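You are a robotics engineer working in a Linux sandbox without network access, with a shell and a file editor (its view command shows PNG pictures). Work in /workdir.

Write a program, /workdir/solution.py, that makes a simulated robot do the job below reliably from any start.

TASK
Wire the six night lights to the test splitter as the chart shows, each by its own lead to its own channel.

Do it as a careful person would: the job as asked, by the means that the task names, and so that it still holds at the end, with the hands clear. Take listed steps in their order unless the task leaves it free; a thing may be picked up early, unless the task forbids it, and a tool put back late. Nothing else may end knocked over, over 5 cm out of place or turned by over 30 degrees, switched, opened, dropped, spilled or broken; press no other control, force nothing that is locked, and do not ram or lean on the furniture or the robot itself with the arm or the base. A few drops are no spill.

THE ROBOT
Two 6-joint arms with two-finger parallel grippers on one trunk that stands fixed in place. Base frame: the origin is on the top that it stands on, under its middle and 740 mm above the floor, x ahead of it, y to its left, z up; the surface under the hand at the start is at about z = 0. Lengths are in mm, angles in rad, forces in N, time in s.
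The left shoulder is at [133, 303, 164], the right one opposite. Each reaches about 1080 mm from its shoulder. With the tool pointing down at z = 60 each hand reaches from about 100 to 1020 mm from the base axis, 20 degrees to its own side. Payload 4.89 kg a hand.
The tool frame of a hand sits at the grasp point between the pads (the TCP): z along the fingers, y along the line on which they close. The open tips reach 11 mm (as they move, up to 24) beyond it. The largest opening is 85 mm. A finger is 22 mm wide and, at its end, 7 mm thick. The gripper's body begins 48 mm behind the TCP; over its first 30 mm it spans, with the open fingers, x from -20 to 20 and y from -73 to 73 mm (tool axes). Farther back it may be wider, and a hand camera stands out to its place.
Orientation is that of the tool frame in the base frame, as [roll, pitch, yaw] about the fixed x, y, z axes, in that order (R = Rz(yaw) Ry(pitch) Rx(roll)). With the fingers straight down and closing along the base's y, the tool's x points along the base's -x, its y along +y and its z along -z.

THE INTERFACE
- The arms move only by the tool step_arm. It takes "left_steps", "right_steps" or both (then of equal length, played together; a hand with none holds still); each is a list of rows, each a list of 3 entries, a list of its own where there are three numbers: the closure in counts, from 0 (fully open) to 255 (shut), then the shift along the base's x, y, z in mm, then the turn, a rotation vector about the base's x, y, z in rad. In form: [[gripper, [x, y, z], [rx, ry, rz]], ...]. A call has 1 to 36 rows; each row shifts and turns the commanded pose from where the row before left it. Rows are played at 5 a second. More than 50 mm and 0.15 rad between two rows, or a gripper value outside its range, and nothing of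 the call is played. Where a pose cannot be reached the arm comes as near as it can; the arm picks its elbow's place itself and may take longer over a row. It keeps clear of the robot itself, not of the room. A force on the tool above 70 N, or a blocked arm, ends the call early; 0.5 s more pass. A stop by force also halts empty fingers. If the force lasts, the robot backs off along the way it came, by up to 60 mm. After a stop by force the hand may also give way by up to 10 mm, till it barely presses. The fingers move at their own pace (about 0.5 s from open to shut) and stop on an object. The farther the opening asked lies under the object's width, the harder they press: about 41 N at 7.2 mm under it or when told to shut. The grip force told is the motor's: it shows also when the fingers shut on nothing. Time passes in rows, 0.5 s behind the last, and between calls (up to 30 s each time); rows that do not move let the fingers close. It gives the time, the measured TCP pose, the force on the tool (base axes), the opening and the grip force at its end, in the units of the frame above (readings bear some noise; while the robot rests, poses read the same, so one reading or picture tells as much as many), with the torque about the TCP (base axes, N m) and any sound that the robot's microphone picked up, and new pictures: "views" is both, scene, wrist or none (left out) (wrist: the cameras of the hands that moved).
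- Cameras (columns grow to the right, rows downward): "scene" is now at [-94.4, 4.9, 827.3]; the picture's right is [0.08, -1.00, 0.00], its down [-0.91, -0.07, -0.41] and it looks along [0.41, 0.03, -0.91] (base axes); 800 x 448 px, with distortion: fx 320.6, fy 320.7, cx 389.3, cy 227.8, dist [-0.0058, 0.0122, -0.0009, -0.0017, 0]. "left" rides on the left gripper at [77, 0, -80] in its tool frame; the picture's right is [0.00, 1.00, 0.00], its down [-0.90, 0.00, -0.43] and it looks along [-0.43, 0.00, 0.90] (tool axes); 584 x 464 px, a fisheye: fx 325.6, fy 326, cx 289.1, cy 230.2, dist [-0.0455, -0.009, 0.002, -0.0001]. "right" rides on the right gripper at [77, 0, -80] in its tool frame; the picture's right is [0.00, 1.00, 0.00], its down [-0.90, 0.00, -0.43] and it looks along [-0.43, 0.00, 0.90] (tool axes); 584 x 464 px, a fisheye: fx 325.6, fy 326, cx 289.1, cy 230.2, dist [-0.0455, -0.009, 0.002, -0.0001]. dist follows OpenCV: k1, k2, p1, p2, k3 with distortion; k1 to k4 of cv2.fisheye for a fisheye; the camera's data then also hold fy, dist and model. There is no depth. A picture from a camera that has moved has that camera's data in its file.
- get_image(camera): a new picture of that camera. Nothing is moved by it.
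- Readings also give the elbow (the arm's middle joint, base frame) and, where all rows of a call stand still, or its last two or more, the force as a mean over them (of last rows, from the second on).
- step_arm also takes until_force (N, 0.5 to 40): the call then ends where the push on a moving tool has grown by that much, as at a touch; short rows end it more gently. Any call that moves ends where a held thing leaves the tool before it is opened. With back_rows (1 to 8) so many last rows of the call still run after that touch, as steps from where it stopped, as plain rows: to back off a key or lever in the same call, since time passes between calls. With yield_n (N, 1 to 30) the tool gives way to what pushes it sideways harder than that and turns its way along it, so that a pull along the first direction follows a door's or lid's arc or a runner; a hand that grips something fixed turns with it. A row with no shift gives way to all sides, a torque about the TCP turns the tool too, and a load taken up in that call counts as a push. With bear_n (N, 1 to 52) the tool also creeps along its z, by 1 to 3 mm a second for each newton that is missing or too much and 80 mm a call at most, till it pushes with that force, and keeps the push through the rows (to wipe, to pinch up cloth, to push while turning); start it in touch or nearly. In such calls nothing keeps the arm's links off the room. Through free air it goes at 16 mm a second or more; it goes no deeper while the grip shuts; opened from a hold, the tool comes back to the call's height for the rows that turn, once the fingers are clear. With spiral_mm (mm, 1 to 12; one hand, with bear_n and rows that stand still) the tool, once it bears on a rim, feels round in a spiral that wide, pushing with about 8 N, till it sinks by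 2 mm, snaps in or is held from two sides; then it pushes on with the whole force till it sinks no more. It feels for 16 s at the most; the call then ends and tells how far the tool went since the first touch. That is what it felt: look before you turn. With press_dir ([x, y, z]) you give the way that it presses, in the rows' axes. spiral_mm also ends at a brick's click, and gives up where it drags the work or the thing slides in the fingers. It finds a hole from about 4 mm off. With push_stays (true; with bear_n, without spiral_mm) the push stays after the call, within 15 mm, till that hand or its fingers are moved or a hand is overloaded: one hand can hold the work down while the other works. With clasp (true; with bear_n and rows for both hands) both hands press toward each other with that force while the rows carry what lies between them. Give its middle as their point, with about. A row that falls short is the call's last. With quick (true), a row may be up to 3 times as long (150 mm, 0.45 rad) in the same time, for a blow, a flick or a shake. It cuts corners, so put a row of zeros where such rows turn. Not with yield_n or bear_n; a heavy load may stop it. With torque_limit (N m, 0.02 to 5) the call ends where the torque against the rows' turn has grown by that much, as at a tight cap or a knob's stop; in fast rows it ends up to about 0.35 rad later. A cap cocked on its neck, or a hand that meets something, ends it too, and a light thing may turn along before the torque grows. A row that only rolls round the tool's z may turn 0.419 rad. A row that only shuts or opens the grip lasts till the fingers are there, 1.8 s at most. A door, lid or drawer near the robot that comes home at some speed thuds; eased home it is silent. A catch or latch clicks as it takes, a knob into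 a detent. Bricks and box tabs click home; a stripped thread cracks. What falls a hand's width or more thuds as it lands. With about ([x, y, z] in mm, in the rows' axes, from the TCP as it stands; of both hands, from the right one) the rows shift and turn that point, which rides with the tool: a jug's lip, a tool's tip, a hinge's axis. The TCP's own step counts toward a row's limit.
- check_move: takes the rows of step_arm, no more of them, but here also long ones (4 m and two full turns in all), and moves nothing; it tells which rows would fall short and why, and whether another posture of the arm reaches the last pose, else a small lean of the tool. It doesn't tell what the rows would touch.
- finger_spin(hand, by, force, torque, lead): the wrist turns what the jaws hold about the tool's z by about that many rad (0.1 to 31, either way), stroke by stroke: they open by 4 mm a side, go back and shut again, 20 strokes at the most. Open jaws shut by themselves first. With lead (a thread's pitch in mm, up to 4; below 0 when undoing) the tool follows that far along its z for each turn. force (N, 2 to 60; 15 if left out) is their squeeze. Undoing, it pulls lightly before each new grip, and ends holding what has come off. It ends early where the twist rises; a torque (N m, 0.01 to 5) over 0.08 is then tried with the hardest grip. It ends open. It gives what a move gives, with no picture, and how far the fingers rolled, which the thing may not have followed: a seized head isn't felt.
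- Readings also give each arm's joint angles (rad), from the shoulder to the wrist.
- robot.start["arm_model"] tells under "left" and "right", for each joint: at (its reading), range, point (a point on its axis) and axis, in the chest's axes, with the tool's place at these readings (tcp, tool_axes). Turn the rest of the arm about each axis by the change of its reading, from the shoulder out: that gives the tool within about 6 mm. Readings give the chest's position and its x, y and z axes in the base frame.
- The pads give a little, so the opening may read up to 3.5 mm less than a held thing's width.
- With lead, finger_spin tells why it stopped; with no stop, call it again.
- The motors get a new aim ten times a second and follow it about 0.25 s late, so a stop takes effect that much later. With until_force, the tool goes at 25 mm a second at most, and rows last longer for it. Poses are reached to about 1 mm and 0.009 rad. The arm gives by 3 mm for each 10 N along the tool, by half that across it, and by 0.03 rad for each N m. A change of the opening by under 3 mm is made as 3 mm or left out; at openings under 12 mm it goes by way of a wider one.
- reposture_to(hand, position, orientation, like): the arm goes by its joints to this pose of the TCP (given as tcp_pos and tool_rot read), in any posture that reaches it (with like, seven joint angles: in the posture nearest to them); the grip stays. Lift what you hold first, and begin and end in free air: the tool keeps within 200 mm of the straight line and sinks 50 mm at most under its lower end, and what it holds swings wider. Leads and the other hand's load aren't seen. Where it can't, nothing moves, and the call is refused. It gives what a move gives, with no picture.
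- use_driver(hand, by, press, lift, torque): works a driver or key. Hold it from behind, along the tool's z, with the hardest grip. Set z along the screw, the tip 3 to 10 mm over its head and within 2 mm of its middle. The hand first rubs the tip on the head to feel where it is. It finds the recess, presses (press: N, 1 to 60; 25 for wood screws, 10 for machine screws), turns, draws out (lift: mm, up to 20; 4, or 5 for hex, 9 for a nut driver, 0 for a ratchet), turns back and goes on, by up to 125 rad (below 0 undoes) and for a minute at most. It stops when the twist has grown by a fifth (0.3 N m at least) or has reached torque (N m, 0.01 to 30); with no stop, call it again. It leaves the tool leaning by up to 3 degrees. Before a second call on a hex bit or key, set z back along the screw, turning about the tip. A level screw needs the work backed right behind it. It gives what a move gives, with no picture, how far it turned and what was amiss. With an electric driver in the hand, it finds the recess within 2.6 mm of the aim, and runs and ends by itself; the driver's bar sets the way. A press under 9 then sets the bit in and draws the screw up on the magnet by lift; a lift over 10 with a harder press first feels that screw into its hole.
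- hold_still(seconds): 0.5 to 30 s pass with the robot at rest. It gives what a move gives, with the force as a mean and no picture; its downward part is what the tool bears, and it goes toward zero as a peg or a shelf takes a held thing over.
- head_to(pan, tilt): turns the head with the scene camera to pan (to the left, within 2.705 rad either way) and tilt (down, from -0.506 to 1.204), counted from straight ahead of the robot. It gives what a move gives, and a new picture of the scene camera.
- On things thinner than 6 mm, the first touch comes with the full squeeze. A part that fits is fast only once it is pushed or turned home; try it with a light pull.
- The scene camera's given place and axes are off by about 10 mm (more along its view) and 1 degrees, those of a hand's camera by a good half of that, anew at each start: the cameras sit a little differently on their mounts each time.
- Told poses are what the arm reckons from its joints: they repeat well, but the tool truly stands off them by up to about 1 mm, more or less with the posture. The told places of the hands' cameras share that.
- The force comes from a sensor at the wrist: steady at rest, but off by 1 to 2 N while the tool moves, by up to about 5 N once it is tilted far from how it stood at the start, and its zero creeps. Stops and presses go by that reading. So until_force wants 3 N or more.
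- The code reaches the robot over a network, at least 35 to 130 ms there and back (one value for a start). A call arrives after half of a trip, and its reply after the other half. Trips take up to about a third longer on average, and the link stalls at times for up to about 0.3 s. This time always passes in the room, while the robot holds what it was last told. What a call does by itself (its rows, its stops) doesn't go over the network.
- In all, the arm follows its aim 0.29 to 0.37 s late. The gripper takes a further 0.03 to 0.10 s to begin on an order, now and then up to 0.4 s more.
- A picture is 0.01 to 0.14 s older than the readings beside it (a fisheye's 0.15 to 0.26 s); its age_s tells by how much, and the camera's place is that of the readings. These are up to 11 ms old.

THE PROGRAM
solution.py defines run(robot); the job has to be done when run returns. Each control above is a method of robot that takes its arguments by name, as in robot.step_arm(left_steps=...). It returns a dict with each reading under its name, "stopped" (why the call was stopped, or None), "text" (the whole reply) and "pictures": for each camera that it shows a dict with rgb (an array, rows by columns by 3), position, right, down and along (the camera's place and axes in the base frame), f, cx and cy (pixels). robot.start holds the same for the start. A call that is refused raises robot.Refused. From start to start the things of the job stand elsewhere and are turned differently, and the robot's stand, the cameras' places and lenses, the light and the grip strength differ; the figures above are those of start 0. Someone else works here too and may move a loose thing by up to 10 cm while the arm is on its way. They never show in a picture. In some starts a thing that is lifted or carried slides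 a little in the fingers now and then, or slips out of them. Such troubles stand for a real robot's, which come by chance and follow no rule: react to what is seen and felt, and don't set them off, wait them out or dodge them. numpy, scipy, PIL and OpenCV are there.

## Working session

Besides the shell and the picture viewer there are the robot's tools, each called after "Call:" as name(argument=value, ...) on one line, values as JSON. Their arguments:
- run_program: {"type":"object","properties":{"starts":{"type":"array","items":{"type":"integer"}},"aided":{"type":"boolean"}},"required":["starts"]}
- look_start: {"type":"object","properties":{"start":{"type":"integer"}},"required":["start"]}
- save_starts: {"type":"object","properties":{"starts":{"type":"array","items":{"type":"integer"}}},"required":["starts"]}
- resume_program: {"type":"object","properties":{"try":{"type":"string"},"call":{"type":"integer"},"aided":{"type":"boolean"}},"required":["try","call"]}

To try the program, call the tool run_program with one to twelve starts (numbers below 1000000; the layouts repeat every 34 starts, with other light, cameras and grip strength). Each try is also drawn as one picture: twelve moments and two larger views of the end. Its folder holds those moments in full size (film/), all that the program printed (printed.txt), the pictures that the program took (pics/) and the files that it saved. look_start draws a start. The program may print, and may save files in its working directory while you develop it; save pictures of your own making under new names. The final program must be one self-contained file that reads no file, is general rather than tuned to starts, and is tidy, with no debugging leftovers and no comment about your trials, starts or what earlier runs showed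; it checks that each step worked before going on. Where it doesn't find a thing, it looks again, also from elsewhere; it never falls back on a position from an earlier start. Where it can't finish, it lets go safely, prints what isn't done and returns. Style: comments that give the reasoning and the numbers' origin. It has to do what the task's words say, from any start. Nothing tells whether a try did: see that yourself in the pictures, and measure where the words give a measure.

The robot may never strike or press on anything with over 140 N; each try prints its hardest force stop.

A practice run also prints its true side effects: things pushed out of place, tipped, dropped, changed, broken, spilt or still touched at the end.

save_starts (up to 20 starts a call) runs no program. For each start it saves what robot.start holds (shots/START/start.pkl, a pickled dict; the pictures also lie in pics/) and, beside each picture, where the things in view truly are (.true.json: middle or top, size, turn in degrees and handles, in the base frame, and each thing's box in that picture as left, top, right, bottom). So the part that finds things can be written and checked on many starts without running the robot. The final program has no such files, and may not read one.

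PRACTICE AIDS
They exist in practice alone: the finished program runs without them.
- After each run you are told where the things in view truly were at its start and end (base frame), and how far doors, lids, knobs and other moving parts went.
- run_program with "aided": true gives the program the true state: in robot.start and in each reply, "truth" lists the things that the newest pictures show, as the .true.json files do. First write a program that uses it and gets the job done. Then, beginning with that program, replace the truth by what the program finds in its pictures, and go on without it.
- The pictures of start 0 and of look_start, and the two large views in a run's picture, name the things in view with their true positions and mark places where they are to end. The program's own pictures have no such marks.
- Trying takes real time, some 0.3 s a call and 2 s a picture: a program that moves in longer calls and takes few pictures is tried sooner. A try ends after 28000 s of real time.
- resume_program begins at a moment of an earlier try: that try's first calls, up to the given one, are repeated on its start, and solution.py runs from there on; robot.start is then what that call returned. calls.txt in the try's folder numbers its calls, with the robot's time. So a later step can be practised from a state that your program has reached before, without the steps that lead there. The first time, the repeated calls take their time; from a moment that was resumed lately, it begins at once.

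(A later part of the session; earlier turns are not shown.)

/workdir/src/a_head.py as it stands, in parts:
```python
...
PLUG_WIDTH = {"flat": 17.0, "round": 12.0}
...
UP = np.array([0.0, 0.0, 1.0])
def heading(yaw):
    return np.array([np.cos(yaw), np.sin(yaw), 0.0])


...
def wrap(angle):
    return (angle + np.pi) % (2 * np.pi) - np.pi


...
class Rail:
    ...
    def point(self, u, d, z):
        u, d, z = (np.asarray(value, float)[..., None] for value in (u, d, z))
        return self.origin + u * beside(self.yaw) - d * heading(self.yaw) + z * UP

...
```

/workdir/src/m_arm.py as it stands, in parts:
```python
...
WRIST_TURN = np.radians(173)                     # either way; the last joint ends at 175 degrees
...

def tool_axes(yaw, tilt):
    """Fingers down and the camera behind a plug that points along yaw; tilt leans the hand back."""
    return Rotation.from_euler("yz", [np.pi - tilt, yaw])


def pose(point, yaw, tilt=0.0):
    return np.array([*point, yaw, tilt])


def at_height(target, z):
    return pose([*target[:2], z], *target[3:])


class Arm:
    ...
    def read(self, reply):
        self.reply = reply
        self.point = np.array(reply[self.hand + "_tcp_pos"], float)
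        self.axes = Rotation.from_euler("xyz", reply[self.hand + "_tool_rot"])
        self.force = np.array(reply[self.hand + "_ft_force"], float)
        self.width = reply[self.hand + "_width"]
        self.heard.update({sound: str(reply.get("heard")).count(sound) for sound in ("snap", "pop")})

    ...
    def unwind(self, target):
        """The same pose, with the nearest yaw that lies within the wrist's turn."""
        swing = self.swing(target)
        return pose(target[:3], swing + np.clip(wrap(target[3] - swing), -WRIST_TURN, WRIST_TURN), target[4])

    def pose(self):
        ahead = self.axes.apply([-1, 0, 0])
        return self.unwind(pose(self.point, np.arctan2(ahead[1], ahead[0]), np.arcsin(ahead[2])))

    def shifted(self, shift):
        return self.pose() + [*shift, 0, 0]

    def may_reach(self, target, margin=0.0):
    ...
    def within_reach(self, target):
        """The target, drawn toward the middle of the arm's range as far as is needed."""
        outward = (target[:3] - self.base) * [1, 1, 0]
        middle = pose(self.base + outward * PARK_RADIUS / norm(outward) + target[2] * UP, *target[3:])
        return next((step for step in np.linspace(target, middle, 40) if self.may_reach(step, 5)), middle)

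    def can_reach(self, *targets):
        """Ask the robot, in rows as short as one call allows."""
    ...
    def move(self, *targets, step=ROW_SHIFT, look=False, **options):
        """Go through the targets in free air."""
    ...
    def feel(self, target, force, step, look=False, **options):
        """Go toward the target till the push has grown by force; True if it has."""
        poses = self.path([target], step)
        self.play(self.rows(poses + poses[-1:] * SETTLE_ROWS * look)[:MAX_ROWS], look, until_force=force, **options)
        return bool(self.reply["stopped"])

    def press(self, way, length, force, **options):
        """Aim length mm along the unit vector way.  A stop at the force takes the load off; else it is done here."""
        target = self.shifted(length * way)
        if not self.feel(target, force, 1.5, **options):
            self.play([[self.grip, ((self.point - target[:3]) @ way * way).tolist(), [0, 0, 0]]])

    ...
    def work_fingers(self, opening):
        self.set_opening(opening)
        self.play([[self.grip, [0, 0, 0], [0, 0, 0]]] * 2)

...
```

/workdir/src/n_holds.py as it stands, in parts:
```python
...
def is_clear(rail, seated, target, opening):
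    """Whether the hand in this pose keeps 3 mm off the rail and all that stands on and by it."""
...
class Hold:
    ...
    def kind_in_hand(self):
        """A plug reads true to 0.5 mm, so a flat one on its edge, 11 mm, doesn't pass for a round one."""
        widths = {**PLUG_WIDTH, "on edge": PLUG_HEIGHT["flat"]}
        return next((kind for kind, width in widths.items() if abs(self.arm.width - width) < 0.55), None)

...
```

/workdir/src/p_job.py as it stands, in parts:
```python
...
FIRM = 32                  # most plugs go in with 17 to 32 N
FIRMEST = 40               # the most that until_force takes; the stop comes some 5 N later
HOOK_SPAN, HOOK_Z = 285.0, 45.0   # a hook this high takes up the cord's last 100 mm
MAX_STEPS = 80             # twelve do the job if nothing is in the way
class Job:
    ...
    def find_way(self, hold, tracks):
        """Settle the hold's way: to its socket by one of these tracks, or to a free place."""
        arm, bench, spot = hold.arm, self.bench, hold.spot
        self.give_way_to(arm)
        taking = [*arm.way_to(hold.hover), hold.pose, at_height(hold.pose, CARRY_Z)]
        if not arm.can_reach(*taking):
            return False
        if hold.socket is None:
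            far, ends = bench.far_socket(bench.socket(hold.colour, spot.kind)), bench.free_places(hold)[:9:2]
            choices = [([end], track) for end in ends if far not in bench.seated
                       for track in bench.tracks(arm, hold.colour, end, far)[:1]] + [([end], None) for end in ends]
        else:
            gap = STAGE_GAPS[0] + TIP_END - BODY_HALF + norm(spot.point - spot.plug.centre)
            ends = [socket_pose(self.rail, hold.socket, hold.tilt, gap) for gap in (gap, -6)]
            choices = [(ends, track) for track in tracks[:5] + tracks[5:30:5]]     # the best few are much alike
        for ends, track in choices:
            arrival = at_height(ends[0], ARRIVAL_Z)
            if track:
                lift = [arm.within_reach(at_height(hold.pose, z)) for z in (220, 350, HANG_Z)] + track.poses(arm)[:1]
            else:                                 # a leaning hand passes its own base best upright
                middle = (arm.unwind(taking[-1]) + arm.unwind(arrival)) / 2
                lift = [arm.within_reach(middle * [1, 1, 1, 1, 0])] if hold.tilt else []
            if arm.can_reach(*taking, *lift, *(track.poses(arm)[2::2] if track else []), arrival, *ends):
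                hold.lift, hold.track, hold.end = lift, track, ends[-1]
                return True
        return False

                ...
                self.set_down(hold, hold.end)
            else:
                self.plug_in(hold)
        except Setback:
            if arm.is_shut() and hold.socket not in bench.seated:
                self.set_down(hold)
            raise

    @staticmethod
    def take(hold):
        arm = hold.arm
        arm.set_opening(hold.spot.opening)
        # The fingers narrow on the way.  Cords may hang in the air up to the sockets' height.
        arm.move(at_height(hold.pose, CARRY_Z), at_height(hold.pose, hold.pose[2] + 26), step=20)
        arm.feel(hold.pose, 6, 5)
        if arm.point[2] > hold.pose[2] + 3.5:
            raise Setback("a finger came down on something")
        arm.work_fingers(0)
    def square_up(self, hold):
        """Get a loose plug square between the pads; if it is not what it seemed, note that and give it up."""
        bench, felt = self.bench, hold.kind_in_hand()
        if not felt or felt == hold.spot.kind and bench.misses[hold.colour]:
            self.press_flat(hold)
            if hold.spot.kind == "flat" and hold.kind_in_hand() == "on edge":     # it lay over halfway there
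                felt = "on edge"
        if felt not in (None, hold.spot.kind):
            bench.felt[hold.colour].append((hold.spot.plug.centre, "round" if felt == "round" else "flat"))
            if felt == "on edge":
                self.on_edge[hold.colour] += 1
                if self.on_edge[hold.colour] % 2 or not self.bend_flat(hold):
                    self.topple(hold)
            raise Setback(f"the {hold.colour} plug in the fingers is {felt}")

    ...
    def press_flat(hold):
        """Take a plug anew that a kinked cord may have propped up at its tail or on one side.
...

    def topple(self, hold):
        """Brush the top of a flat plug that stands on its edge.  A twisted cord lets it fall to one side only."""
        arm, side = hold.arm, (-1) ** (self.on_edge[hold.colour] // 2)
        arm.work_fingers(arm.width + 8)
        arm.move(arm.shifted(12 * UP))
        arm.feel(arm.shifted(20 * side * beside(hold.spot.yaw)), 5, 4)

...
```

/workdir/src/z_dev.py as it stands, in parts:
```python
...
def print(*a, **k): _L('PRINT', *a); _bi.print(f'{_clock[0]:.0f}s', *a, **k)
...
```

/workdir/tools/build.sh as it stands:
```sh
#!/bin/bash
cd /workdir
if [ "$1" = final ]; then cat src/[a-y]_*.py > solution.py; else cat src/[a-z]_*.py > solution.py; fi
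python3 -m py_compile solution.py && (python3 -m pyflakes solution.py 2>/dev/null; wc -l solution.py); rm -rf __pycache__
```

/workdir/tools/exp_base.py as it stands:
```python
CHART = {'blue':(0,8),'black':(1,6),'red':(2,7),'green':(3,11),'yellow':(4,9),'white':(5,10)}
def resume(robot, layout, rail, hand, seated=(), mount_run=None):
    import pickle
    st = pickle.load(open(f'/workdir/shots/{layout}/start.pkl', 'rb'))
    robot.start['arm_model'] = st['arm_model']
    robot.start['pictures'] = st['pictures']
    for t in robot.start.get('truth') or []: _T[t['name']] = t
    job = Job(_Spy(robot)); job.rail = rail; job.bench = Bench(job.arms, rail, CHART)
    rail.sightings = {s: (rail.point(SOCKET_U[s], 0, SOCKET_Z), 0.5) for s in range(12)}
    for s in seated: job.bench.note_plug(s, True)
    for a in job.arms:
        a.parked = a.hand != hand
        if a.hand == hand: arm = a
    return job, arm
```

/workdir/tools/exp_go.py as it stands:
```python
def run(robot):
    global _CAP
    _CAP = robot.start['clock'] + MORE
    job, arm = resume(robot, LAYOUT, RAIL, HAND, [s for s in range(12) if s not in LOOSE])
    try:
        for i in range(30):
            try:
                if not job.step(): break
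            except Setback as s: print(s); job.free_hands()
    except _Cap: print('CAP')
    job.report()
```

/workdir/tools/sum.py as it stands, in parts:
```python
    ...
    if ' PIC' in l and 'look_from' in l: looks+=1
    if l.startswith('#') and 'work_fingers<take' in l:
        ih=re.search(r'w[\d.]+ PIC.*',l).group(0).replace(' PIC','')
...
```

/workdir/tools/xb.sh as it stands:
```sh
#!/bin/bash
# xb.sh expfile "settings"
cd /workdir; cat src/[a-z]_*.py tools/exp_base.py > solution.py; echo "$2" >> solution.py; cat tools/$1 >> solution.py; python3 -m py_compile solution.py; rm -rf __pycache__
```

View /workdir/v/m.png

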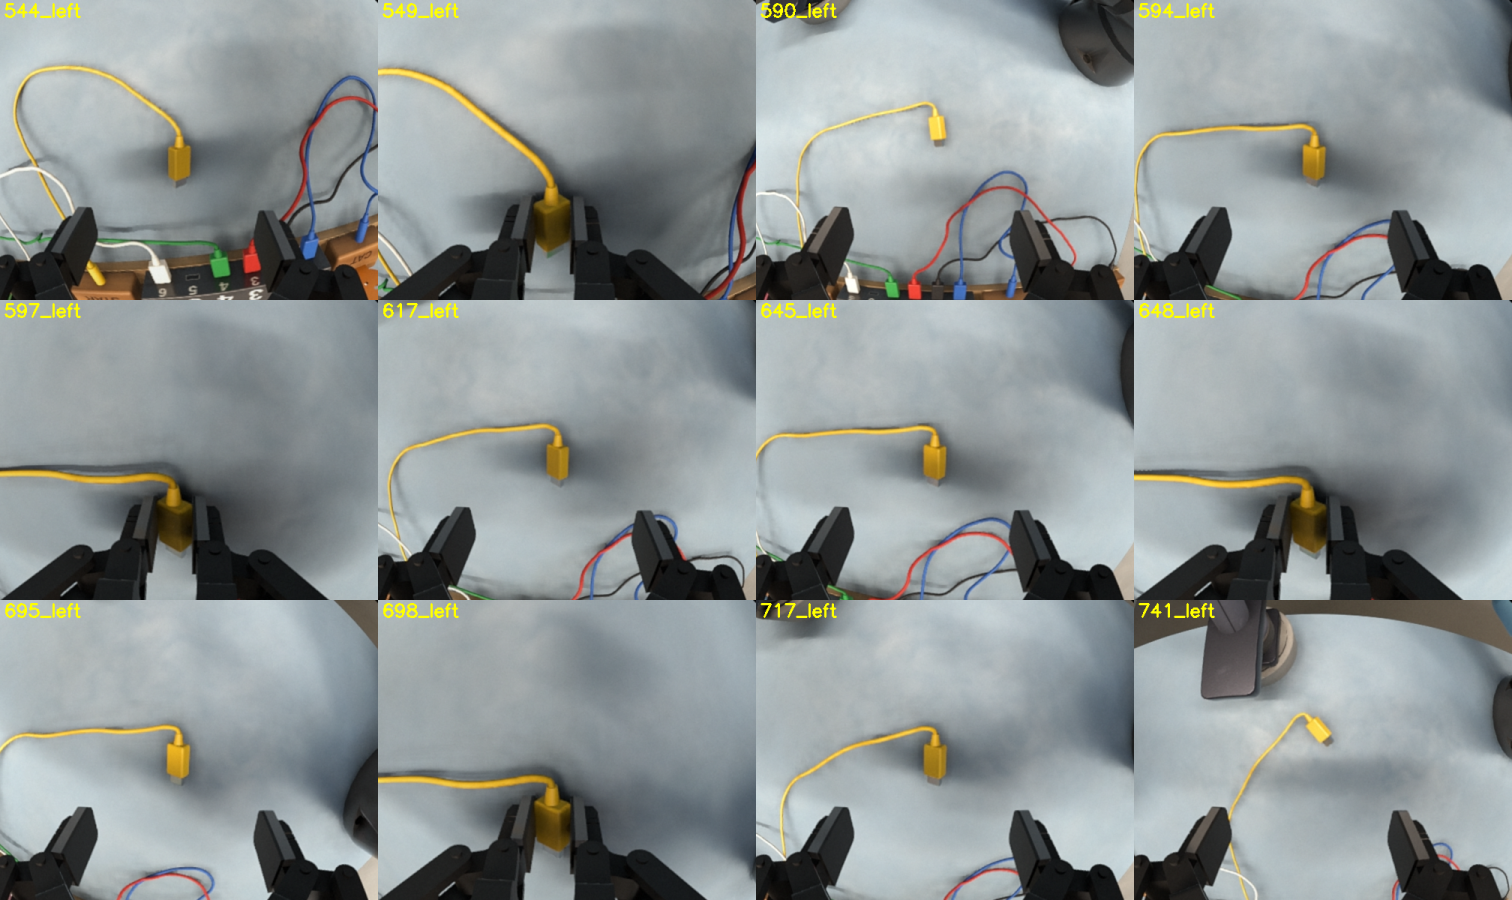

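```bash
cd /workdir; python - <<'EOF'
def sub(p, pairs):
    s=open(p).read()
    for a,b in pairs:
        assert s.count(a)==1,(p,a,s.count(a))
        s=s.replace(a,b)
    open(p,'w').write(s)
sub('src/m_arm.py',[
('''def tool_axes(yaw, tilt):
    """Fingers down and the camera behind a plug that points along yaw; tilt leans the hand back."""
    return Rotation.from_euler("yz", [np.pi - tilt, yaw])


def pose(point, yaw, tilt=0.0):
    return np.array([*point, yaw, tilt])
''','''def tool_axes(yaw, tilt, roll=0.0):
    """Fingers down and the camera behind a plug that points along yaw; tilt leans the hand back, roll to the right."""
    return Rotation.from_euler("yxz", [np.pi - tilt, roll, yaw])


def pose(point, yaw, tilt=0.0, roll=0.0):
    return np.array([*point, yaw, tilt, roll])
'''),
("-WRIST_TURN, WRIST_TURN), target[4])","-WRIST_TURN, WRIST_TURN), *target[4:])"),
('''        ahead = self.axes.apply([-1, 0, 0])
        return self.unwind(pose(self.point, np.arctan2(ahead[1], ahead[0]), np.arcsin(ahead[2])))
''','''        pitch, roll, yaw = self.axes.as_euler("yxz")
        return self.unwind(pose(self.point, yaw, wrap(np.pi - pitch), roll))
'''),
("        return self.pose() + [*shift, 0, 0]\n","        return pose(self.point + shift, *self.pose()[3:5])\n"),
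])
s=open('src/p_job.py').read()
old=s[s.index("    @staticmethod\n    def press_flat(hold):"):s.index("    def topple(self, hold):")]
new='''    def press_flat(self, hold):
        """Take a plug anew that a kinked cord may have propped up at its tail or on one side.

        Held lightly and too high, it turns level against the table with some 15 N, and the pads slide
        down it with 25 N.  The arm gives by 9 mm under that, and the pads have 2 mm left to the table.
        On a round plug they must begin below its axis, or they wedge on it; the firmest push would then
        make them jump past it and strike the table.
        """
        arm = hold.arm
        extra, force = (6, FIRMEST) if hold.spot.kind == "flat" else (3, FIRM)
        if not (arm.width > ASKEW and any(self.take_askew(hold, side * ASKEW_ROLL) for side in (1, -1))):
            arm.work_fingers(hold.spot.opening)
            arm.move(at_height(hold.pose, hold.pose[2] + extra))
            arm.work_fingers(hold.spot.width - 2)
        arm.press(-UP, arm.point[2] - hold.pose[2] + 2 + 9, force)
        if arm.point[2] > hold.pose[2] + 2.5:     # they have stuck, too high for a sound hold
            arm.work_fingers(hold.spot.opening)
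            arm.feel(hold.pose, 6, 5)
        arm.work_fingers(0)

    def take_askew(self, hold, roll):
        """Roll the hand to a flat plug that lies far over on one side, and bring it upright in a light grip.

        Such a plug's axis is 9 mm up.  Pads that end there keep the lower finger off the table, and
        with the wrong roll they close past the plug's low corner, so that the opening tells.
        """
        arm, width = hold.arm, PLUG_WIDTH["flat"]
        axis, upright = hold.spot.point + 3 * UP, at_height(hold.pose, hold.pose[2] + 7.5)
        rolled = pose(axis + Rotation.from_rotvec(roll * heading(upright[3])).apply(upright[:3] - axis),
                      *upright[3:5], roll)
        if not (is_clear(self.rail, self.bench.seated, at_height(rolled, rolled[2] + 1), width)
                and arm.can_reach(upright, rolled)):
            return False
        arm.work_fingers(width + 6)
        arm.move(upright)
        arm.feel(rolled, 6, 3)
        arm.work_fingers(width - 2)
        caught = arm.width > width - 0.7
        if not caught:
            arm.work_fingers(width + 6)
        arm.move(upright, step=3)
        return caught

'''
sub('src/p_job.py',[(old,new),
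("arm.within_reach(middle * [1, 1, 1, 1, 0])","arm.within_reach(pose(middle[:3], middle[3]))"),
("HOOK_SPAN, HOOK_Z =","ASKEW, ASKEW_ROLL = 19.0, np.radians(27)     # a flat plug reads wider than this from 13 to 53 degrees of roll\nHOOK_SPAN, HOOK_Z ="),
("at_height(rolled, rolled[2] + 1)","rolled")])
EOF
grep -n "\[3:\]\|\[4\]\|pose(" src/[m-p]*.py | grep -v "grip_pose\|socket_pose" | cut -c1-150 | head -60
python - <<'EOF'
import numpy as np
from scipy.spatial.transform import Rotation as R
for y,t,r in ((0.3,0.2,0.4),(-2.9,-0.4,-0.47),(3.1,0,0)):
    a=R.from_euler("yxz",[np.pi-t,r,y]); p,ro,ya=a.as_euler("yxz")
    b=R.from_rotvec(r*np.array([np.cos(y),np.sin(y),0]))*R.from_euler("yz",[np.pi-t,y])
    print(ya,(np.pi-p+np.pi)%(2*np.pi)-np.pi,ro,(a*b.inv()).magnitude(), -a.apply([0,0,1]))
EOF
```

```text
src/m_arm.py:26:def pose(point, yaw, tilt=0.0, roll=0.0):
src/m_arm.py:31:    return pose([*target[:2], z], *target[3:])
src/m_arm.py:73:        return pose(target[:3], swing + np.clip(wrap(target[3] - swing), -WRIST_TURN, WRIST_TURN), *target[4:])
src/m_arm.py:75:    def pose(self):
src/m_arm.py:77:        return self.unwind(pose(self.point, yaw, wrap(np.pi - pitch), roll))
src/m_arm.py:80:        return pose(self.point + shift, *self.pose()[3:5])
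src/m_arm.py:84:        wrist = target[:3] + WRIST_BACK * (np.cos(target[4]) * UP - np.sin(target[4]) * heading(target[3]))
src/m_arm.py:96:        middle = pose(self.base + outward * PARK_RADIUS / norm(outward) + target[2] * UP, *target[3:])
src/m_arm.py:112:        poses = [self.pose()]
src/m_arm.py:130:        axes = [self.axes] + [tool_axes(*target[3:]) for target in poses]
src/m_arm.py:171:            self.move(self.within_reach(at_height(self.pose(), z)), step=30)
src/m_arm.py:190:        return [pose(point, self.swing(point)) for point in points]
src/m_arm.py:195:            self.move(self.within_reach(pose([*self.point[:2], PARK_Z], self.pose()[3])),
src/n_holds.py:26:    points = target[:3] + tool_axes(*target[3:]).apply(hand_outline(opening))
src/n_holds.py:44:    return pose(point + rise * (UP - np.tan(tilt) * heading(yaw)), yaw, tilt)
src/n_holds.py:49:    return pose(rail.point(u, d, z), rail.yaw, np.radians(-15))
src/n_holds.py:90:        self.hover = pose(self.pose[:3] + (HOVER_Z - self.pose[2]) * way_up, spot.yaw, tilt)
src/n_holds.py:102:        here = self.arm.pose()
src/n_holds.py:123:        return pose(point - tool_axes(yaw, tilt).apply(self.tip), yaw, tilt)
src/n_holds.py:146:        return [pose(point, self.end[3], lean) for point, lean in zip(points, leans)]
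src/o_bench.py:217:            looped = np.mean([(taker.unwind(pose(landing[1], yaw + error))[3] < yaw + error - np.pi) == (across > 0)
src/p_job.py:51:                target = pose(rough.point(u, 70, 115), rough.yaw, np.radians(20))
src/p_job.py:131:                lift = [arm.within_reach(pose(middle[:3], middle[3]))] if hold.tilt else []
src/p_job.py:182:            self.carry(hold, at_height(arm.pose(), CARRY_Z), *hold.lift)
src/p_job.py:251:        rolled = pose(axis + Rotation.from_rotvec(roll * heading(upright[3])).apply(upright[:3] - axis),
src/p_job.py:326:            self.carry(hold, at_height(arm.pose(), max(arm.point[2], ARRIVAL_Z)), at_height(target, ARRIVAL_Z))
src/p_job.py:373:            before = arm.pose()
src/p_job.py:435:        for u in sorted((LIGHT_U[1], 0, LIGHT_U[4]), key=lambda u: u * np.sign(-self.focus)):
0.2999999999999998 0.20000000000000018 0.40000000000000013 1.0894284410775378e-16 [-0.07700903 -0.42332061  0.9027011 ]
-2.8999999999999995 -0.3999999999999986 -0.47 1.018032932337349e-16 [-0.27830944 -0.49818958  0.82118877]
3.1000000000000005 0.0 0.0 0.0 [ 1.22358766e-16 -5.09216252e-18  1.00000000e+00]
```

```bash
cd /workdir; python - <<'EOF'
s=open('src/p_job.py').read()
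s=s.replace("        arm.move(upright, step=3)\n","        arm.feel(upright, 8, 3)\n")
a='''            if hold.spot.kind == "flat" and hold.kind_in_hand() == "on edge":     # it lay over halfway there
                felt = "on edge"
'''
b='''            if hold.kind_in_hand() == ("on edge" if hold.spot.kind == "flat" else "flat"):
                felt = hold.kind_in_hand()
'''
assert a in s
s=s.replace(a,b)
open('src/p_job.py','w').write(s)
EOF
tools/xb.sh exp_go.py "LAYOUT,RAIL,HAND,LOOSE,MORE=370,Rail(444.3,130.2,0.0),'left',(4,),200"
```

```text
(no output)
```

Call:
resume_program(try="041_start370", call=486, aided=true)

```text
start 370: the program ran to its end; ended at 1322 s after 44 calls; force stops 0; side effects: none; picture: runs/049_start370/film.png
truly, at the start (base frame, mm): black lead middle [342.0, 25.0, 2.0]; black flat plug middle [325.0, 123.0, 6.0], turned -177.0 degrees; black round plug middle [365.0, 126.0, 6.0], turned -177.0 degrees; red lead middle [275.0, 261.0, 4.0]; red flat plug middle [237.0, 370.0, 6.0], turned -170.0 degrees; red round plug middle [271.0, 379.0, 6.0], turned -176.0 degrees; blue lead middle [365.0, -166.0, 2.0]; blue flat plug middle [342.0, -52.0, 6.0], turned -178.0 degrees; blue round plug middle [382.0, -51.0, 6.0], turned -178.0 degrees; yellow lead middle [257.0, -183.0, 2.0]; yellow flat plug middle [223.0, -71.0, 6.0], turned -173.0 degrees; yellow round plug middle [263.0, -66.0, 6.0], turned -173.0 degrees; white lead middle [256.0, 2.0, 4.0]; white flat plug middle [208.0, 87.0, 6.0], turned 174.0 degrees; white round plug middle [248.0, 83.0, 6.0], turned 174.0 degrees; green lead middle [289.0, 269.0, 4.0]
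truly, at the end (base frame, mm): black lead middle [362.0, 330.0, 15.0]; black flat plug middle [431.0, 177.0, 33.0], turned 88.0 degrees; black round plug middle [431.0, 468.0, 33.0], turned -91.0 degrees; red lead middle [339.0, 260.0, 29.0]; red flat plug middle [431.0, 145.0, 33.0], turned -89.0 degrees; red round plug middle [431.0, 375.0, 32.0], turned -95.0 degrees; blue lead middle [335.0, 250.0, 20.0]; blue flat plug middle [431.0, 208.0, 33.0], turned 89.0 degrees; blue round plug middle [431.0, 282.0, 32.0], turned 88.0 degrees; yellow lead middle [323.0, 17.0, 17.0]; yellow flat plug middle [431.0, 83.0, 33.0], turned 90.0 degrees; yellow round plug middle [431.0, -22.0, 33.0], turned 90.0 degrees; white lead middle [346.0, -51.0, 22.0]; white flat plug middle [431.0, 52.0, 33.0], turned 92.0 degrees; white round plug middle [431.0, -115.0, 33.0], turned 89.0 degrees; green lead middle [396.0, -52.0, 23.0]
1322s All six lights are wired.
```

```bash
cd /workdir; r=$(ls runs | tail -1); grep "press_flat\|work_fingers<take\|PRINT\|push" runs/$r/log.txt | cut -c1-200 | head -60
```

```text
#11 1268.4s work_fingers<take l [323.3  91.7  25.5] F[0.3 1.8 0.8] w20.0 PIC inhand[-1.8 -0.3 15.5] tilt90
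#13 1270.3s work_fingers<take_askew<press_flat<square_up l [323.3  91.7  25.4] F[0.1 1.8 0.4] w23.2
#14 1271.3s move<take_askew<press_flat<square_up l [323.3  91.8  33.3] F[-0.1  1.2 -0.3] w23.2
#15 1272.9s feel<take_askew<press_flat<square_up l [322.2  81.7  31. ] F[-0.4  1.5  0.4] w23.2 uf6
#16 1274.2s work_fingers<take_askew<press_flat<square_up l [322.2  81.7  30.9] F[-0.3  1.7  0.4] w15.2
#17 1275.6s work_fingers<take_askew<press_flat<square_up l [322.2  81.7  30.9] F[-0.2  1.5  0.3] w23.2
#18 1277.2s feel<take_askew<press_flat<square_up l [323.2  91.3  32. ] F[-0.2  1.2  0.5] w23.2 uf8
#20 1278.4s work_fingers<take_askew<press_flat<square_up l [323.4  91.4  31.9] F[0.  1.2 0.5] w23.2
#21 1279.4s move<take_askew<press_flat<square_up l [322.9  92.8  33.6] F[0.1 1.5 0.2] w23.2
#22 1280.9s feel<take_askew<press_flat<square_up l [325.3 102.6  30.6] F[0.5 2.3 0.5] w23.2 uf6
#23 1282.1s work_fingers<take_askew<press_flat<square_up l [325.3 102.6  30.6] F[0.4 2.  0.5] w18.0
#24 1283.7s feel<take_askew<press_flat<square_up l [323.4  92.5  32.8] F[0.4 1.5 0.2] w18.0 uf8
#25 1287.0s feel<press<press_flat<square_up l [324.4  90.9  24.5] F[-5.   3.2 29.7] w16.8 uf40
#26 1288.0s press<press_flat<square_up l [323.5  92.6  24.6] F[0.3 1.2 1.3] w16.8
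#27 1289.3s work_fingers<press_flat<square_up l [323.4  92.6  24.6] F[0.1 1.3 0.8] w16.8
#34 1305.7s feel<press<push<push<plug_in l [421.4  83.6  51.9] F[-0.1  1.5  3.1] w16.8 uf12 STOP tip[2.75 0.1  0.42] rot[-0.  -0.3 -0.1]
#35 1308.2s feel<press<push<push<plug_in l [428.6  83.6  52.2] F[ 5.3  1.4 -0.9] w16.8 uf19 STOP HEARD snap tip[9.8  0.09 0.52] rot[ 0.1  0.2 -0.2]
#36 1311.0s feel<press<push<push<plug_in l [429.9  83.6  52.2] F[-1.2  1.3  0.5] w16.8 uf32 STOP tip[11.02  0.03  0.42] rot[-0.1  0.4 -0.2]
PRINT All six lights are wired.
```

```bash
cd /workdir; mkdir -p old/v24; cp src/* old/v24/; tools/xb.sh exp_go.py "LAYOUT,RAIL,HAND,LOOSE,MORE=370,Rail(444.3,130.2,0.0),'left',(4,),300
_ta = Job.take_askew
Job.take_askew = lambda job, hold, roll: job.on_edge['yellow'] >= 2 and _ta(job, hold, roll)"
```

```text
(no output)
```

Call:
resume_program(try="041_start370", call=486, aided=true)

```text
start 370: the program ran to its end; ended at 1414 s after 83 calls; force stops 0; side effects: none; picture: runs/050_start370/film.png
truly, at the start (base frame, mm): black lead middle [342.0, 25.0, 2.0]; black flat plug middle [325.0, 123.0, 6.0], turned -177.0 degrees; black round plug middle [365.0, 126.0, 6.0], turned -177.0 degrees; red lead middle [275.0, 261.0, 4.0]; red flat plug middle [237.0, 370.0, 6.0], turned -170.0 degrees; red round plug middle [271.0, 379.0, 6.0], turned -176.0 degrees; blue lead middle [365.0, -166.0, 2.0]; blue flat plug middle [342.0, -52.0, 6.0], turned -178.0 degrees; blue round plug middle [382.0, -51.0, 6.0], turned -178.0 degrees; yellow lead middle [257.0, -183.0, 2.0]; yellow flat plug middle [223.0, -71.0, 6.0], turned -173.0 degrees; yellow round plug middle [263.0, -66.0, 6.0], turned -173.0 degrees; white lead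 middle [256.0, 2.0, 4.0]; white flat plug middle [208.0, 87.0, 6.0], turned 174.0 degrees; white round plug middle [248.0, 83.0, 6.0], turned 174.0 degrees; green lead middle [289.0, 269.0, 4.0]
truly, at the end (base frame, mm): black lead middle [362.0, 330.0, 15.0]; black flat plug middle [431.0, 177.0, 33.0], turned 88.0 degrees; black round plug middle [431.0, 468.0, 33.0], turned -91.0 degrees; red lead middle [339.0, 260.0, 29.0]; red flat plug middle [431.0, 145.0, 33.0], turned -89.0 degrees; red round plug middle [431.0, 375.0, 32.0], turned -95.0 degrees; blue lead middle [335.0, 250.0, 20.0]; blue flat plug middle [431.0, 208.0, 33.0], turned 89.0 degrees; blue round plug middle [431.0, 282.0, 32.0], turned 88.0 degrees; yellow lead middle [332.0, 9.0, 28.0]; yellow flat plug middle [431.0, 83.0, 33.0], turned -90.0 degrees; yellow round plug middle [431.0, -22.0, 33.0], turned 90.0 degrees; white lead middle [346.0, -52.0, 27.0]; white flat plug middle [431.0, 52.0, 33.0], turned 92.0 degrees; white round plug middle [431.0, -115.0, 33.0], turned 89.0 degrees; green lead middle [392.0, -53.0, 24.0]
1282s the yellow plug in the fingers is on edge
1347s the yellow plug in the fingers is on edge
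1414s All six lights are wired.
```

```bash
cd /workdir; r=$(ls runs | tail -1); python tools/sum.py $r | cut -c1-400
```

```text
Traceback (most recent call last):
  File "/workdir/tools/sum.py", line 13, in <module>
    ih=re.search(r'w[\d.]+ PIC.*',l).group(0).replace(' PIC','')
       ^^^^^^^^^^^^^^^^^^^^^^^^^^^^^^^^^^^
AttributeError: 'NoneType' object has no attribute 'group'
```

```bash
cd /workdir; sed -i "s/'work_fingers<take' in l/re.search('work_fingers<take[ <]', l)/" tools/sum.py; r=$(ls runs | tail -1); python tools/sum.py $r | cut -c1-400; tools/build.sh final; awk 'length>120' solution.py; sed -n '/^STAGE_GAPS/,/^class Job/p;/def close_in/,/def carry/p' solution.py
```

```text
#11 1270s L2 <left yellow flat ->4 at [323.5  92.1  25.5] yaw -10 tilt 0 c 0.0> w20.0 inhand[-1.9  0.1 15.2] tilt90 ~wz25.1/25.2 ~wz31.5/19.2 ~Pz24.6/15.6S!! ~wz24.7/10.8
    1282s PRINT the yellow plug in the fingers is on edge
#31 1296s L2 <left yellow flat ->4 at [323.4 139.3  25.5] yaw -6 tilt 0 c 0.0> w19.6 inhand[-2.6 -0.3 15.5] tilt90 ~wz25.4/24.8 ~wz32./14.8 ~Pz24.3/15.2 ~wz24.4/10.8
    1347s PRINT the yellow plug in the fingers is on edge
#58 1364s L3 <left yellow flat ->4 at [206.  186.2  25.5] yaw 16 tilt 0 c 0.0> w20.0 inhand[-3.3  0.4 15.5] tilt90 ~wz25.4/23.2 ~fz29.6/23.2 ~wz29.7/18.0 ~fz32.7/18.0 ~Pz24.4/16.8 ~wz24.4/16.8 |12:2.5 |19:9.0 |27:11.2* |32:11.2
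    1414s PRINT All six lights are wired.
1636 solution.py
STAGE_GAPS = (12.0, 24.0)  # from this far off, the socket shows past the held plug's tip
# Aims about a socket's middle: sideways, up, and degrees of leaning back.  The arm lands about 0.5 mm
# off, anew each time.  A flat plug finds its way from 1 mm sideways, 1.5 mm in height and 8 degrees.
# One that lay on a cord sits high; one whose tail was raised points down, its tip 1.8 mm lower per 10 degrees.
SEARCH = ((0, 0, 0), (0, 0, 0), (0, 1.8, 10), (0, -1.8, 0), (0, 1.8, 0), (1.2, 0, 0), (-1.2, 0, 0), (0, 3.6, 20),
          (0, -3.6, 0), (0, 3.6, 0), (0, -5.4, 0))
FIRM = 32                  # most plugs go in with 17 to 32 N
FIRMEST = 40               # the most that until_force takes; the stop comes some 5 N later
ASKEW, ASKEW_ROLL = 19.0, np.radians(27)     # a flat plug reads wider than this from 13 to 53 degrees of roll
HOOK_SPAN, HOOK_Z = 285.0, 45.0   # a hook this high takes up the cord's last 100 mm
MAX_STEPS = 80             # twelve do the job if nothing is in the way


class Job:
    def close_in(self, colour):
        """Someone may move a lead meanwhile, so a hold on it counts only once seen from right over it.

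        A kinked cord may prop its plug up at the tail.  The hand looks from behind, where such a plug's
        outline is lost, so in doubt the camera itself, 54 mm behind the leaning hand, goes over the spot.
        """
        bench, rail, failed = self.bench, self.rail, []
        in_doubt = len(bench.misses[colour]) > 1
        if not bench.plugs[colour]:
            self.survey([colour], 4)
        hold = self.plan(colour, 0, failed)
        for look in range(5):
            if hold.socket in bench.seated:
                self.look_from(hold.arm, hold.hover)
                return hold
            spot, (u, d) = hold.spot, rail.local(hold.spot.point)
            steep = in_doubt and self.scan(hold.arm, station(rail, u, d - 54, LOW_LOOK_Z))
            if not (steep or self.scan(hold.arm, hold.hover)):
                break
            self.focus, bench.plugs[colour] = u, bench.find_plugs(colour)
            if spot.plug and not bench.plugs[colour]:
                in_doubt, steep = not steep, False
                self.survey([colour], 3)
            hold = self.plan(colour, 2 + 4 * look, failed)
            if hold.is_under_hand() or (steep and norm(hold.spot.point - spot.point) < 40
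                                        and self.look_from(hold.arm, hold.hover)):
                return hold
        raise Setback(f"no hold on the {colour} lead was confirmed")

    def advance(self, hold):
        """One step on a lead: put a plug in, or lay the lead where that can be done."""
        arm, bench = hold.arm, self.bench
        self.take(hold)
        bench.fast.discard(hold.socket)
        if not hold.spot.plug or arm.width < SLEEVE_WIDTH + 1:
            hold.check()
        elif hold.socket not in bench.seated:
            self.square_up(hold)
        bench.forget(hold.colour)
        try:
            hold.check()                          # a plug that still sits askew is taken to a free place
            if hold.socket is not None:
                hold.note_tip()
            if hold.socket in bench.seated:
                self.pull_out(hold)
            self.carry(hold, at_height(arm.pose(), CARRY_Z), *hold.lift)
            if hold.track:
                hold.check()
                bench.landings[hold.colour].append(hold.track.points[-1])
                self.focus = self.rail.local(hold.track.points[-1])[0]
                arm.move(*hold.track.poses(arm)[1:], step=30)
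            if hold.socket is None:
                self.set_down(hold, hold.end)
            else:
                self.plug_in(hold)
        except Setback:
            if arm.is_shut() and hold.socket not in bench.seated:
                self.set_down(hold)
            raise

    @staticmethod
    def take(hold):
        arm = hold.arm
        arm.set_opening(hold.spot.opening)
        # The fingers narrow on the way.  Cords may hang in the air up to the sockets' height.
        arm.move(at_height(hold.pose, CARRY_Z), at_height(hold.pose, hold.pose[2] + 26), step=20)
        arm.feel(hold.pose, 6, 5)
        if arm.point[2] > hold.pose[2] + 3.5:
            raise Setback("a finger came down on something")
        arm.work_fingers(0)

    def square_up(self, hold):
        """Get a loose plug square between the pads; if it is not what it seemed, note that and give it up."""
        bench, felt = self.bench, hold.kind_in_hand()
        if not felt or felt == hold.spot.kind and bench.misses[hold.colour]:
            self.press_flat(hold)
            if hold.kind_in_hand() == ("on edge" if hold.spot.kind == "flat" else "flat"):
                felt = hold.kind_in_hand()
        if felt not in (None, hold.spot.kind):
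            bench.felt[hold.colour].append((hold.spot.plug.centre, "round" if felt == "round" else "flat"))
            if felt == "on edge":
                self.on_edge[hold.colour] += 1
                if self.on_edge[hold.colour] % 2 or not self.bend_flat(hold):
                    self.topple(hold)
            raise Setback(f"the {hold.colour} plug in the fingers is {felt}")

    def press_flat(self, hold):
        """Take a plug anew that a kinked cord may have propped up at its tail or on one side.

        Held lightly and too high, it turns level against the table with some 15 N, and the pads slide
        down it with 25 N.  The arm gives by 9 mm under that, and the pads have 2 mm left to the table.
        On a round plug they must begin below its axis, or they wedge on it; the firmest push would then
        make them jump past it and strike the table.
        """
        arm = hold.arm
        extra, force = (6, FIRMEST) if hold.spot.kind == "flat" else (3, FIRM)
        if not (arm.width > ASKEW and any(self.take_askew(hold, side * ASKEW_ROLL) for side in (1, -1))):
            arm.work_fingers(hold.spot.opening)
            arm.move(at_height(hold.pose, hold.pose[2] + extra))
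            arm.work_fingers(hold.spot.width - 2)
        arm.press(-UP, arm.point[2] - hold.pose[2] + 2 + 9, force)
        if arm.point[2] > hold.pose[2] + 2.5:     # they have stuck, too high for a sound hold
            arm.work_fingers(hold.spot.opening)
            arm.feel(hold.pose, 6, 5)
        arm.work_fingers(0)

    def take_askew(self, hold, roll):
        """Roll the hand to a flat plug that lies far over on one side, and bring it upright in a light grip.

        Such a plug's axis is 9 mm up.  Pads that end there keep the lower finger off the table, and
        with the wrong roll they close past the plug's low corner, so that the opening tells.
        """
        arm, width = hold.arm, PLUG_WIDTH["flat"]
        axis, upright = hold.spot.point + 3 * UP, at_height(hold.pose, hold.pose[2] + 7.5)
        rolled = pose(axis + Rotation.from_rotvec(roll * heading(upright[3])).apply(upright[:3] - axis),
                      *upright[3:5], roll)
        if not (is_clear(self.rail, self.bench.seated, rolled, width)
                and arm.can_reach(upright, rolled)):
            return False
        arm.work_fingers(width + 6)
        arm.move(upright)
        arm.feel(rolled, 6, 3)
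        arm.work_fingers(width - 2)
        caught = arm.width > width - 0.7
        if not caught:
            arm.work_fingers(width + 6)
        arm.feel(upright, 8, 3)
        return caught

    def topple(self, hold):
        """Brush the top of a flat plug that stands on its edge.  A twisted cord lets it fall to one side only."""
        arm, side = hold.arm, (-1) ** (self.on_edge[hold.colour] // 2)
        arm.work_fingers(arm.width + 8)
        arm.move(arm.shifted(12 * UP))
        arm.feel(arm.shifted(20 * side * beside(hold.spot.yaw)), 5, 4)

    def bend_flat(self, hold):
        """Reshape a cord that keeps its flat plug on edge; False unless the other plug is in to pull against.

        A cord keeps its bends, and the one nearest to a plug comes to lie flat on the table.  Drawn taut
        with 4 N, less than pulls a plug out, it loses them.  Lowered with the plug pointing back along
        it, it gets an upright hook in the plug's own plane, which falls over when it is let go.
        """
        arm, bench, far = hold.arm, self.bench, self.bench.socket(hold.colour, "round")
        anchor, room = self.rail.point(SOCKET_U[far], SEATED_LENGTH, SOCKET_Z), bench.mat.room(hold.colour)

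        def hook(yaw):
            return anchor * [1, 1, 0] - HOOK_SPAN * heading(yaw) + np.outer([-1, 0, 1], HOOK_Z * beside(yaw))

        yaws = sorted(self.rail.yaw + np.radians(np.arange(-70, 71, 10)),
                      key=lambda yaw: bench.place_cost(room, hold.colour, hook(yaw), yaw, bench.far_socket(far))[0])
        for yaw, slope in itertools.product(yaws[:8] if far in bench.seated else (), np.radians([80, 60])):
            way, ahead = np.sin(slope) * UP - np.cos(slope) * heading(yaw), TAIL_BACK * heading(yaw)
            lift, end = at_height(hold.pose, CARRY_Z), grip_pose(hook(yaw)[1] + ahead + HOOK_Z * UP, yaw, 0.0)
            slack, taut = (grip_pose(anchor + ahead + (CORD_LENGTH + more) * way, yaw, 0.0) for more in (-65, 10))
            halfway = arm.within_reach((arm.unwind(lift) + arm.unwind(slack)) / 2)
            if all(map(arm.may_reach, (slack, taut, end))) and arm.can_reach(lift, halfway, slack, taut, end):
                bench.forget(hold.colour)
                arm.move(lift, step=35)
                if not (arm.feel(halfway, 6, 35) or arm.feel(slack, 6, 35)):
                    arm.feel(taut, 4, 2)
                if arm.feel(end, 6, 30):          # the cord is wound round another, and too short for that
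                    arm.move(at_height(hold.pose, end[2]), step=30)
                arm.work_fingers(arm.width + 16)
                return True
        return False

    def carry(self, hold, *targets):
```

```bash
cd /workdir; ls; cat tools/build.sh; wc -l solution.py; grep -n "is_clear(" src/p_job.py src/o_bench.py src/n_holds.py | head -30
```

```text
old
pics
runs
shots
solution.py
src
start0
tools
v
#!/bin/bash
cd /workdir
if [ "$1" = final ]; then cat src/[a-y]_*.py > solution.py; else cat src/[a-z]_*.py > solution.py; fi
python3 -m py_compile solution.py && (python3 -m pyflakes solution.py 2>/dev/null; wc -l solution.py); rm -rf __pycache__
1636 solution.py
src/p_job.py:253:        if not (is_clear(self.rail, self.bench.seated, rolled, width)
src/o_bench.py:161:                        and is_clear(self.rail, self.seated, hold.pose, spot.opening)
src/o_bench.py:162:                        and is_clear(self.rail, self.seated, hold.hover, FULL_OPENING)):
src/n_holds.py:24:def is_clear(rail, seated, target, opening):
```

```bash
cd /workdir; sed -n 235,275p src/p_job.py
```

```text
            arm.move(at_height(hold.pose, hold.pose[2] + extra))
            arm.work_fingers(hold.spot.width - 2)
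        arm.press(-UP, arm.point[2] - hold.pose[2] + 2 + 9, force)
        if arm.point[2] > hold.pose[2] + 2.5:     # they have stuck, too high for a sound hold
            arm.work_fingers(hold.spot.opening)
            arm.feel(hold.pose, 6, 5)
        arm.work_fingers(0)

    def take_askew(self, hold, roll):
        """Roll the hand to a flat plug that lies far over on one side, and bring it upright in a light grip.

        Such a plug's axis is 9 mm up.  Pads that end there keep the lower finger off the table, and
        with the wrong roll they close past the plug's low corner, so that the opening tells.
        """
        arm, width = hold.arm, PLUG_WIDTH["flat"]
        axis, upright = hold.spot.point + 3 * UP, at_height(hold.pose, hold.pose[2] + 7.5)
        rolled = pose(axis + Rotation.from_rotvec(roll * heading(upright[3])).apply(upright[:3] - axis),
                      *upright[3:5], roll)
        if not (is_clear(self.rail, self.bench.seated, rolled, width)
                and arm.can_reach(upright, rolled)):
            return False
        arm.work_fingers(width + 6)
        arm.move(upright)
        arm.feel(rolled, 6, 3)
        arm.work_fingers(width - 2)
        caught = arm.width > width - 0.7
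        if not caught:
            arm.work_fingers(width + 6)
        arm.feel(upright, 8, 3)
        return caught

    def topple(self, hold):
        """Brush the top of a flat plug that stands on its edge.  A twisted cord lets it fall to one side only."""
        arm, side = hold.arm, (-1) ** (self.on_edge[hold.colour] // 2)
        arm.work_fingers(arm.width + 8)
        arm.move(arm.shifted(12 * UP))
        arm.feel(arm.shifted(20 * side * beside(hold.spot.yaw)), 5, 4)

    def bend_flat(self, hold):
        """Reshape a cord that keeps its flat plug on edge; False unless the other plug is in to pull against.
```

```bash
cd /workdir; python - <<'E'
p='src/p_job.py'
s=open(p).read()
s=s.replace("""        if not (is_clear(self.rail, self.bench.seated, rolled, width)
                and arm.can_reach(upright, rolled)):
""","""        if not (is_clear(self.rail, self.bench.seated, rolled, width) and arm.can_reach(upright, rolled)):
""")
open(p,'w').write(s)
E
tools/build.sh final; awk 'length>120' solution.py | wc -l; cp solution.py old/final_051.py
```

```text
1635 solution.py
0
```

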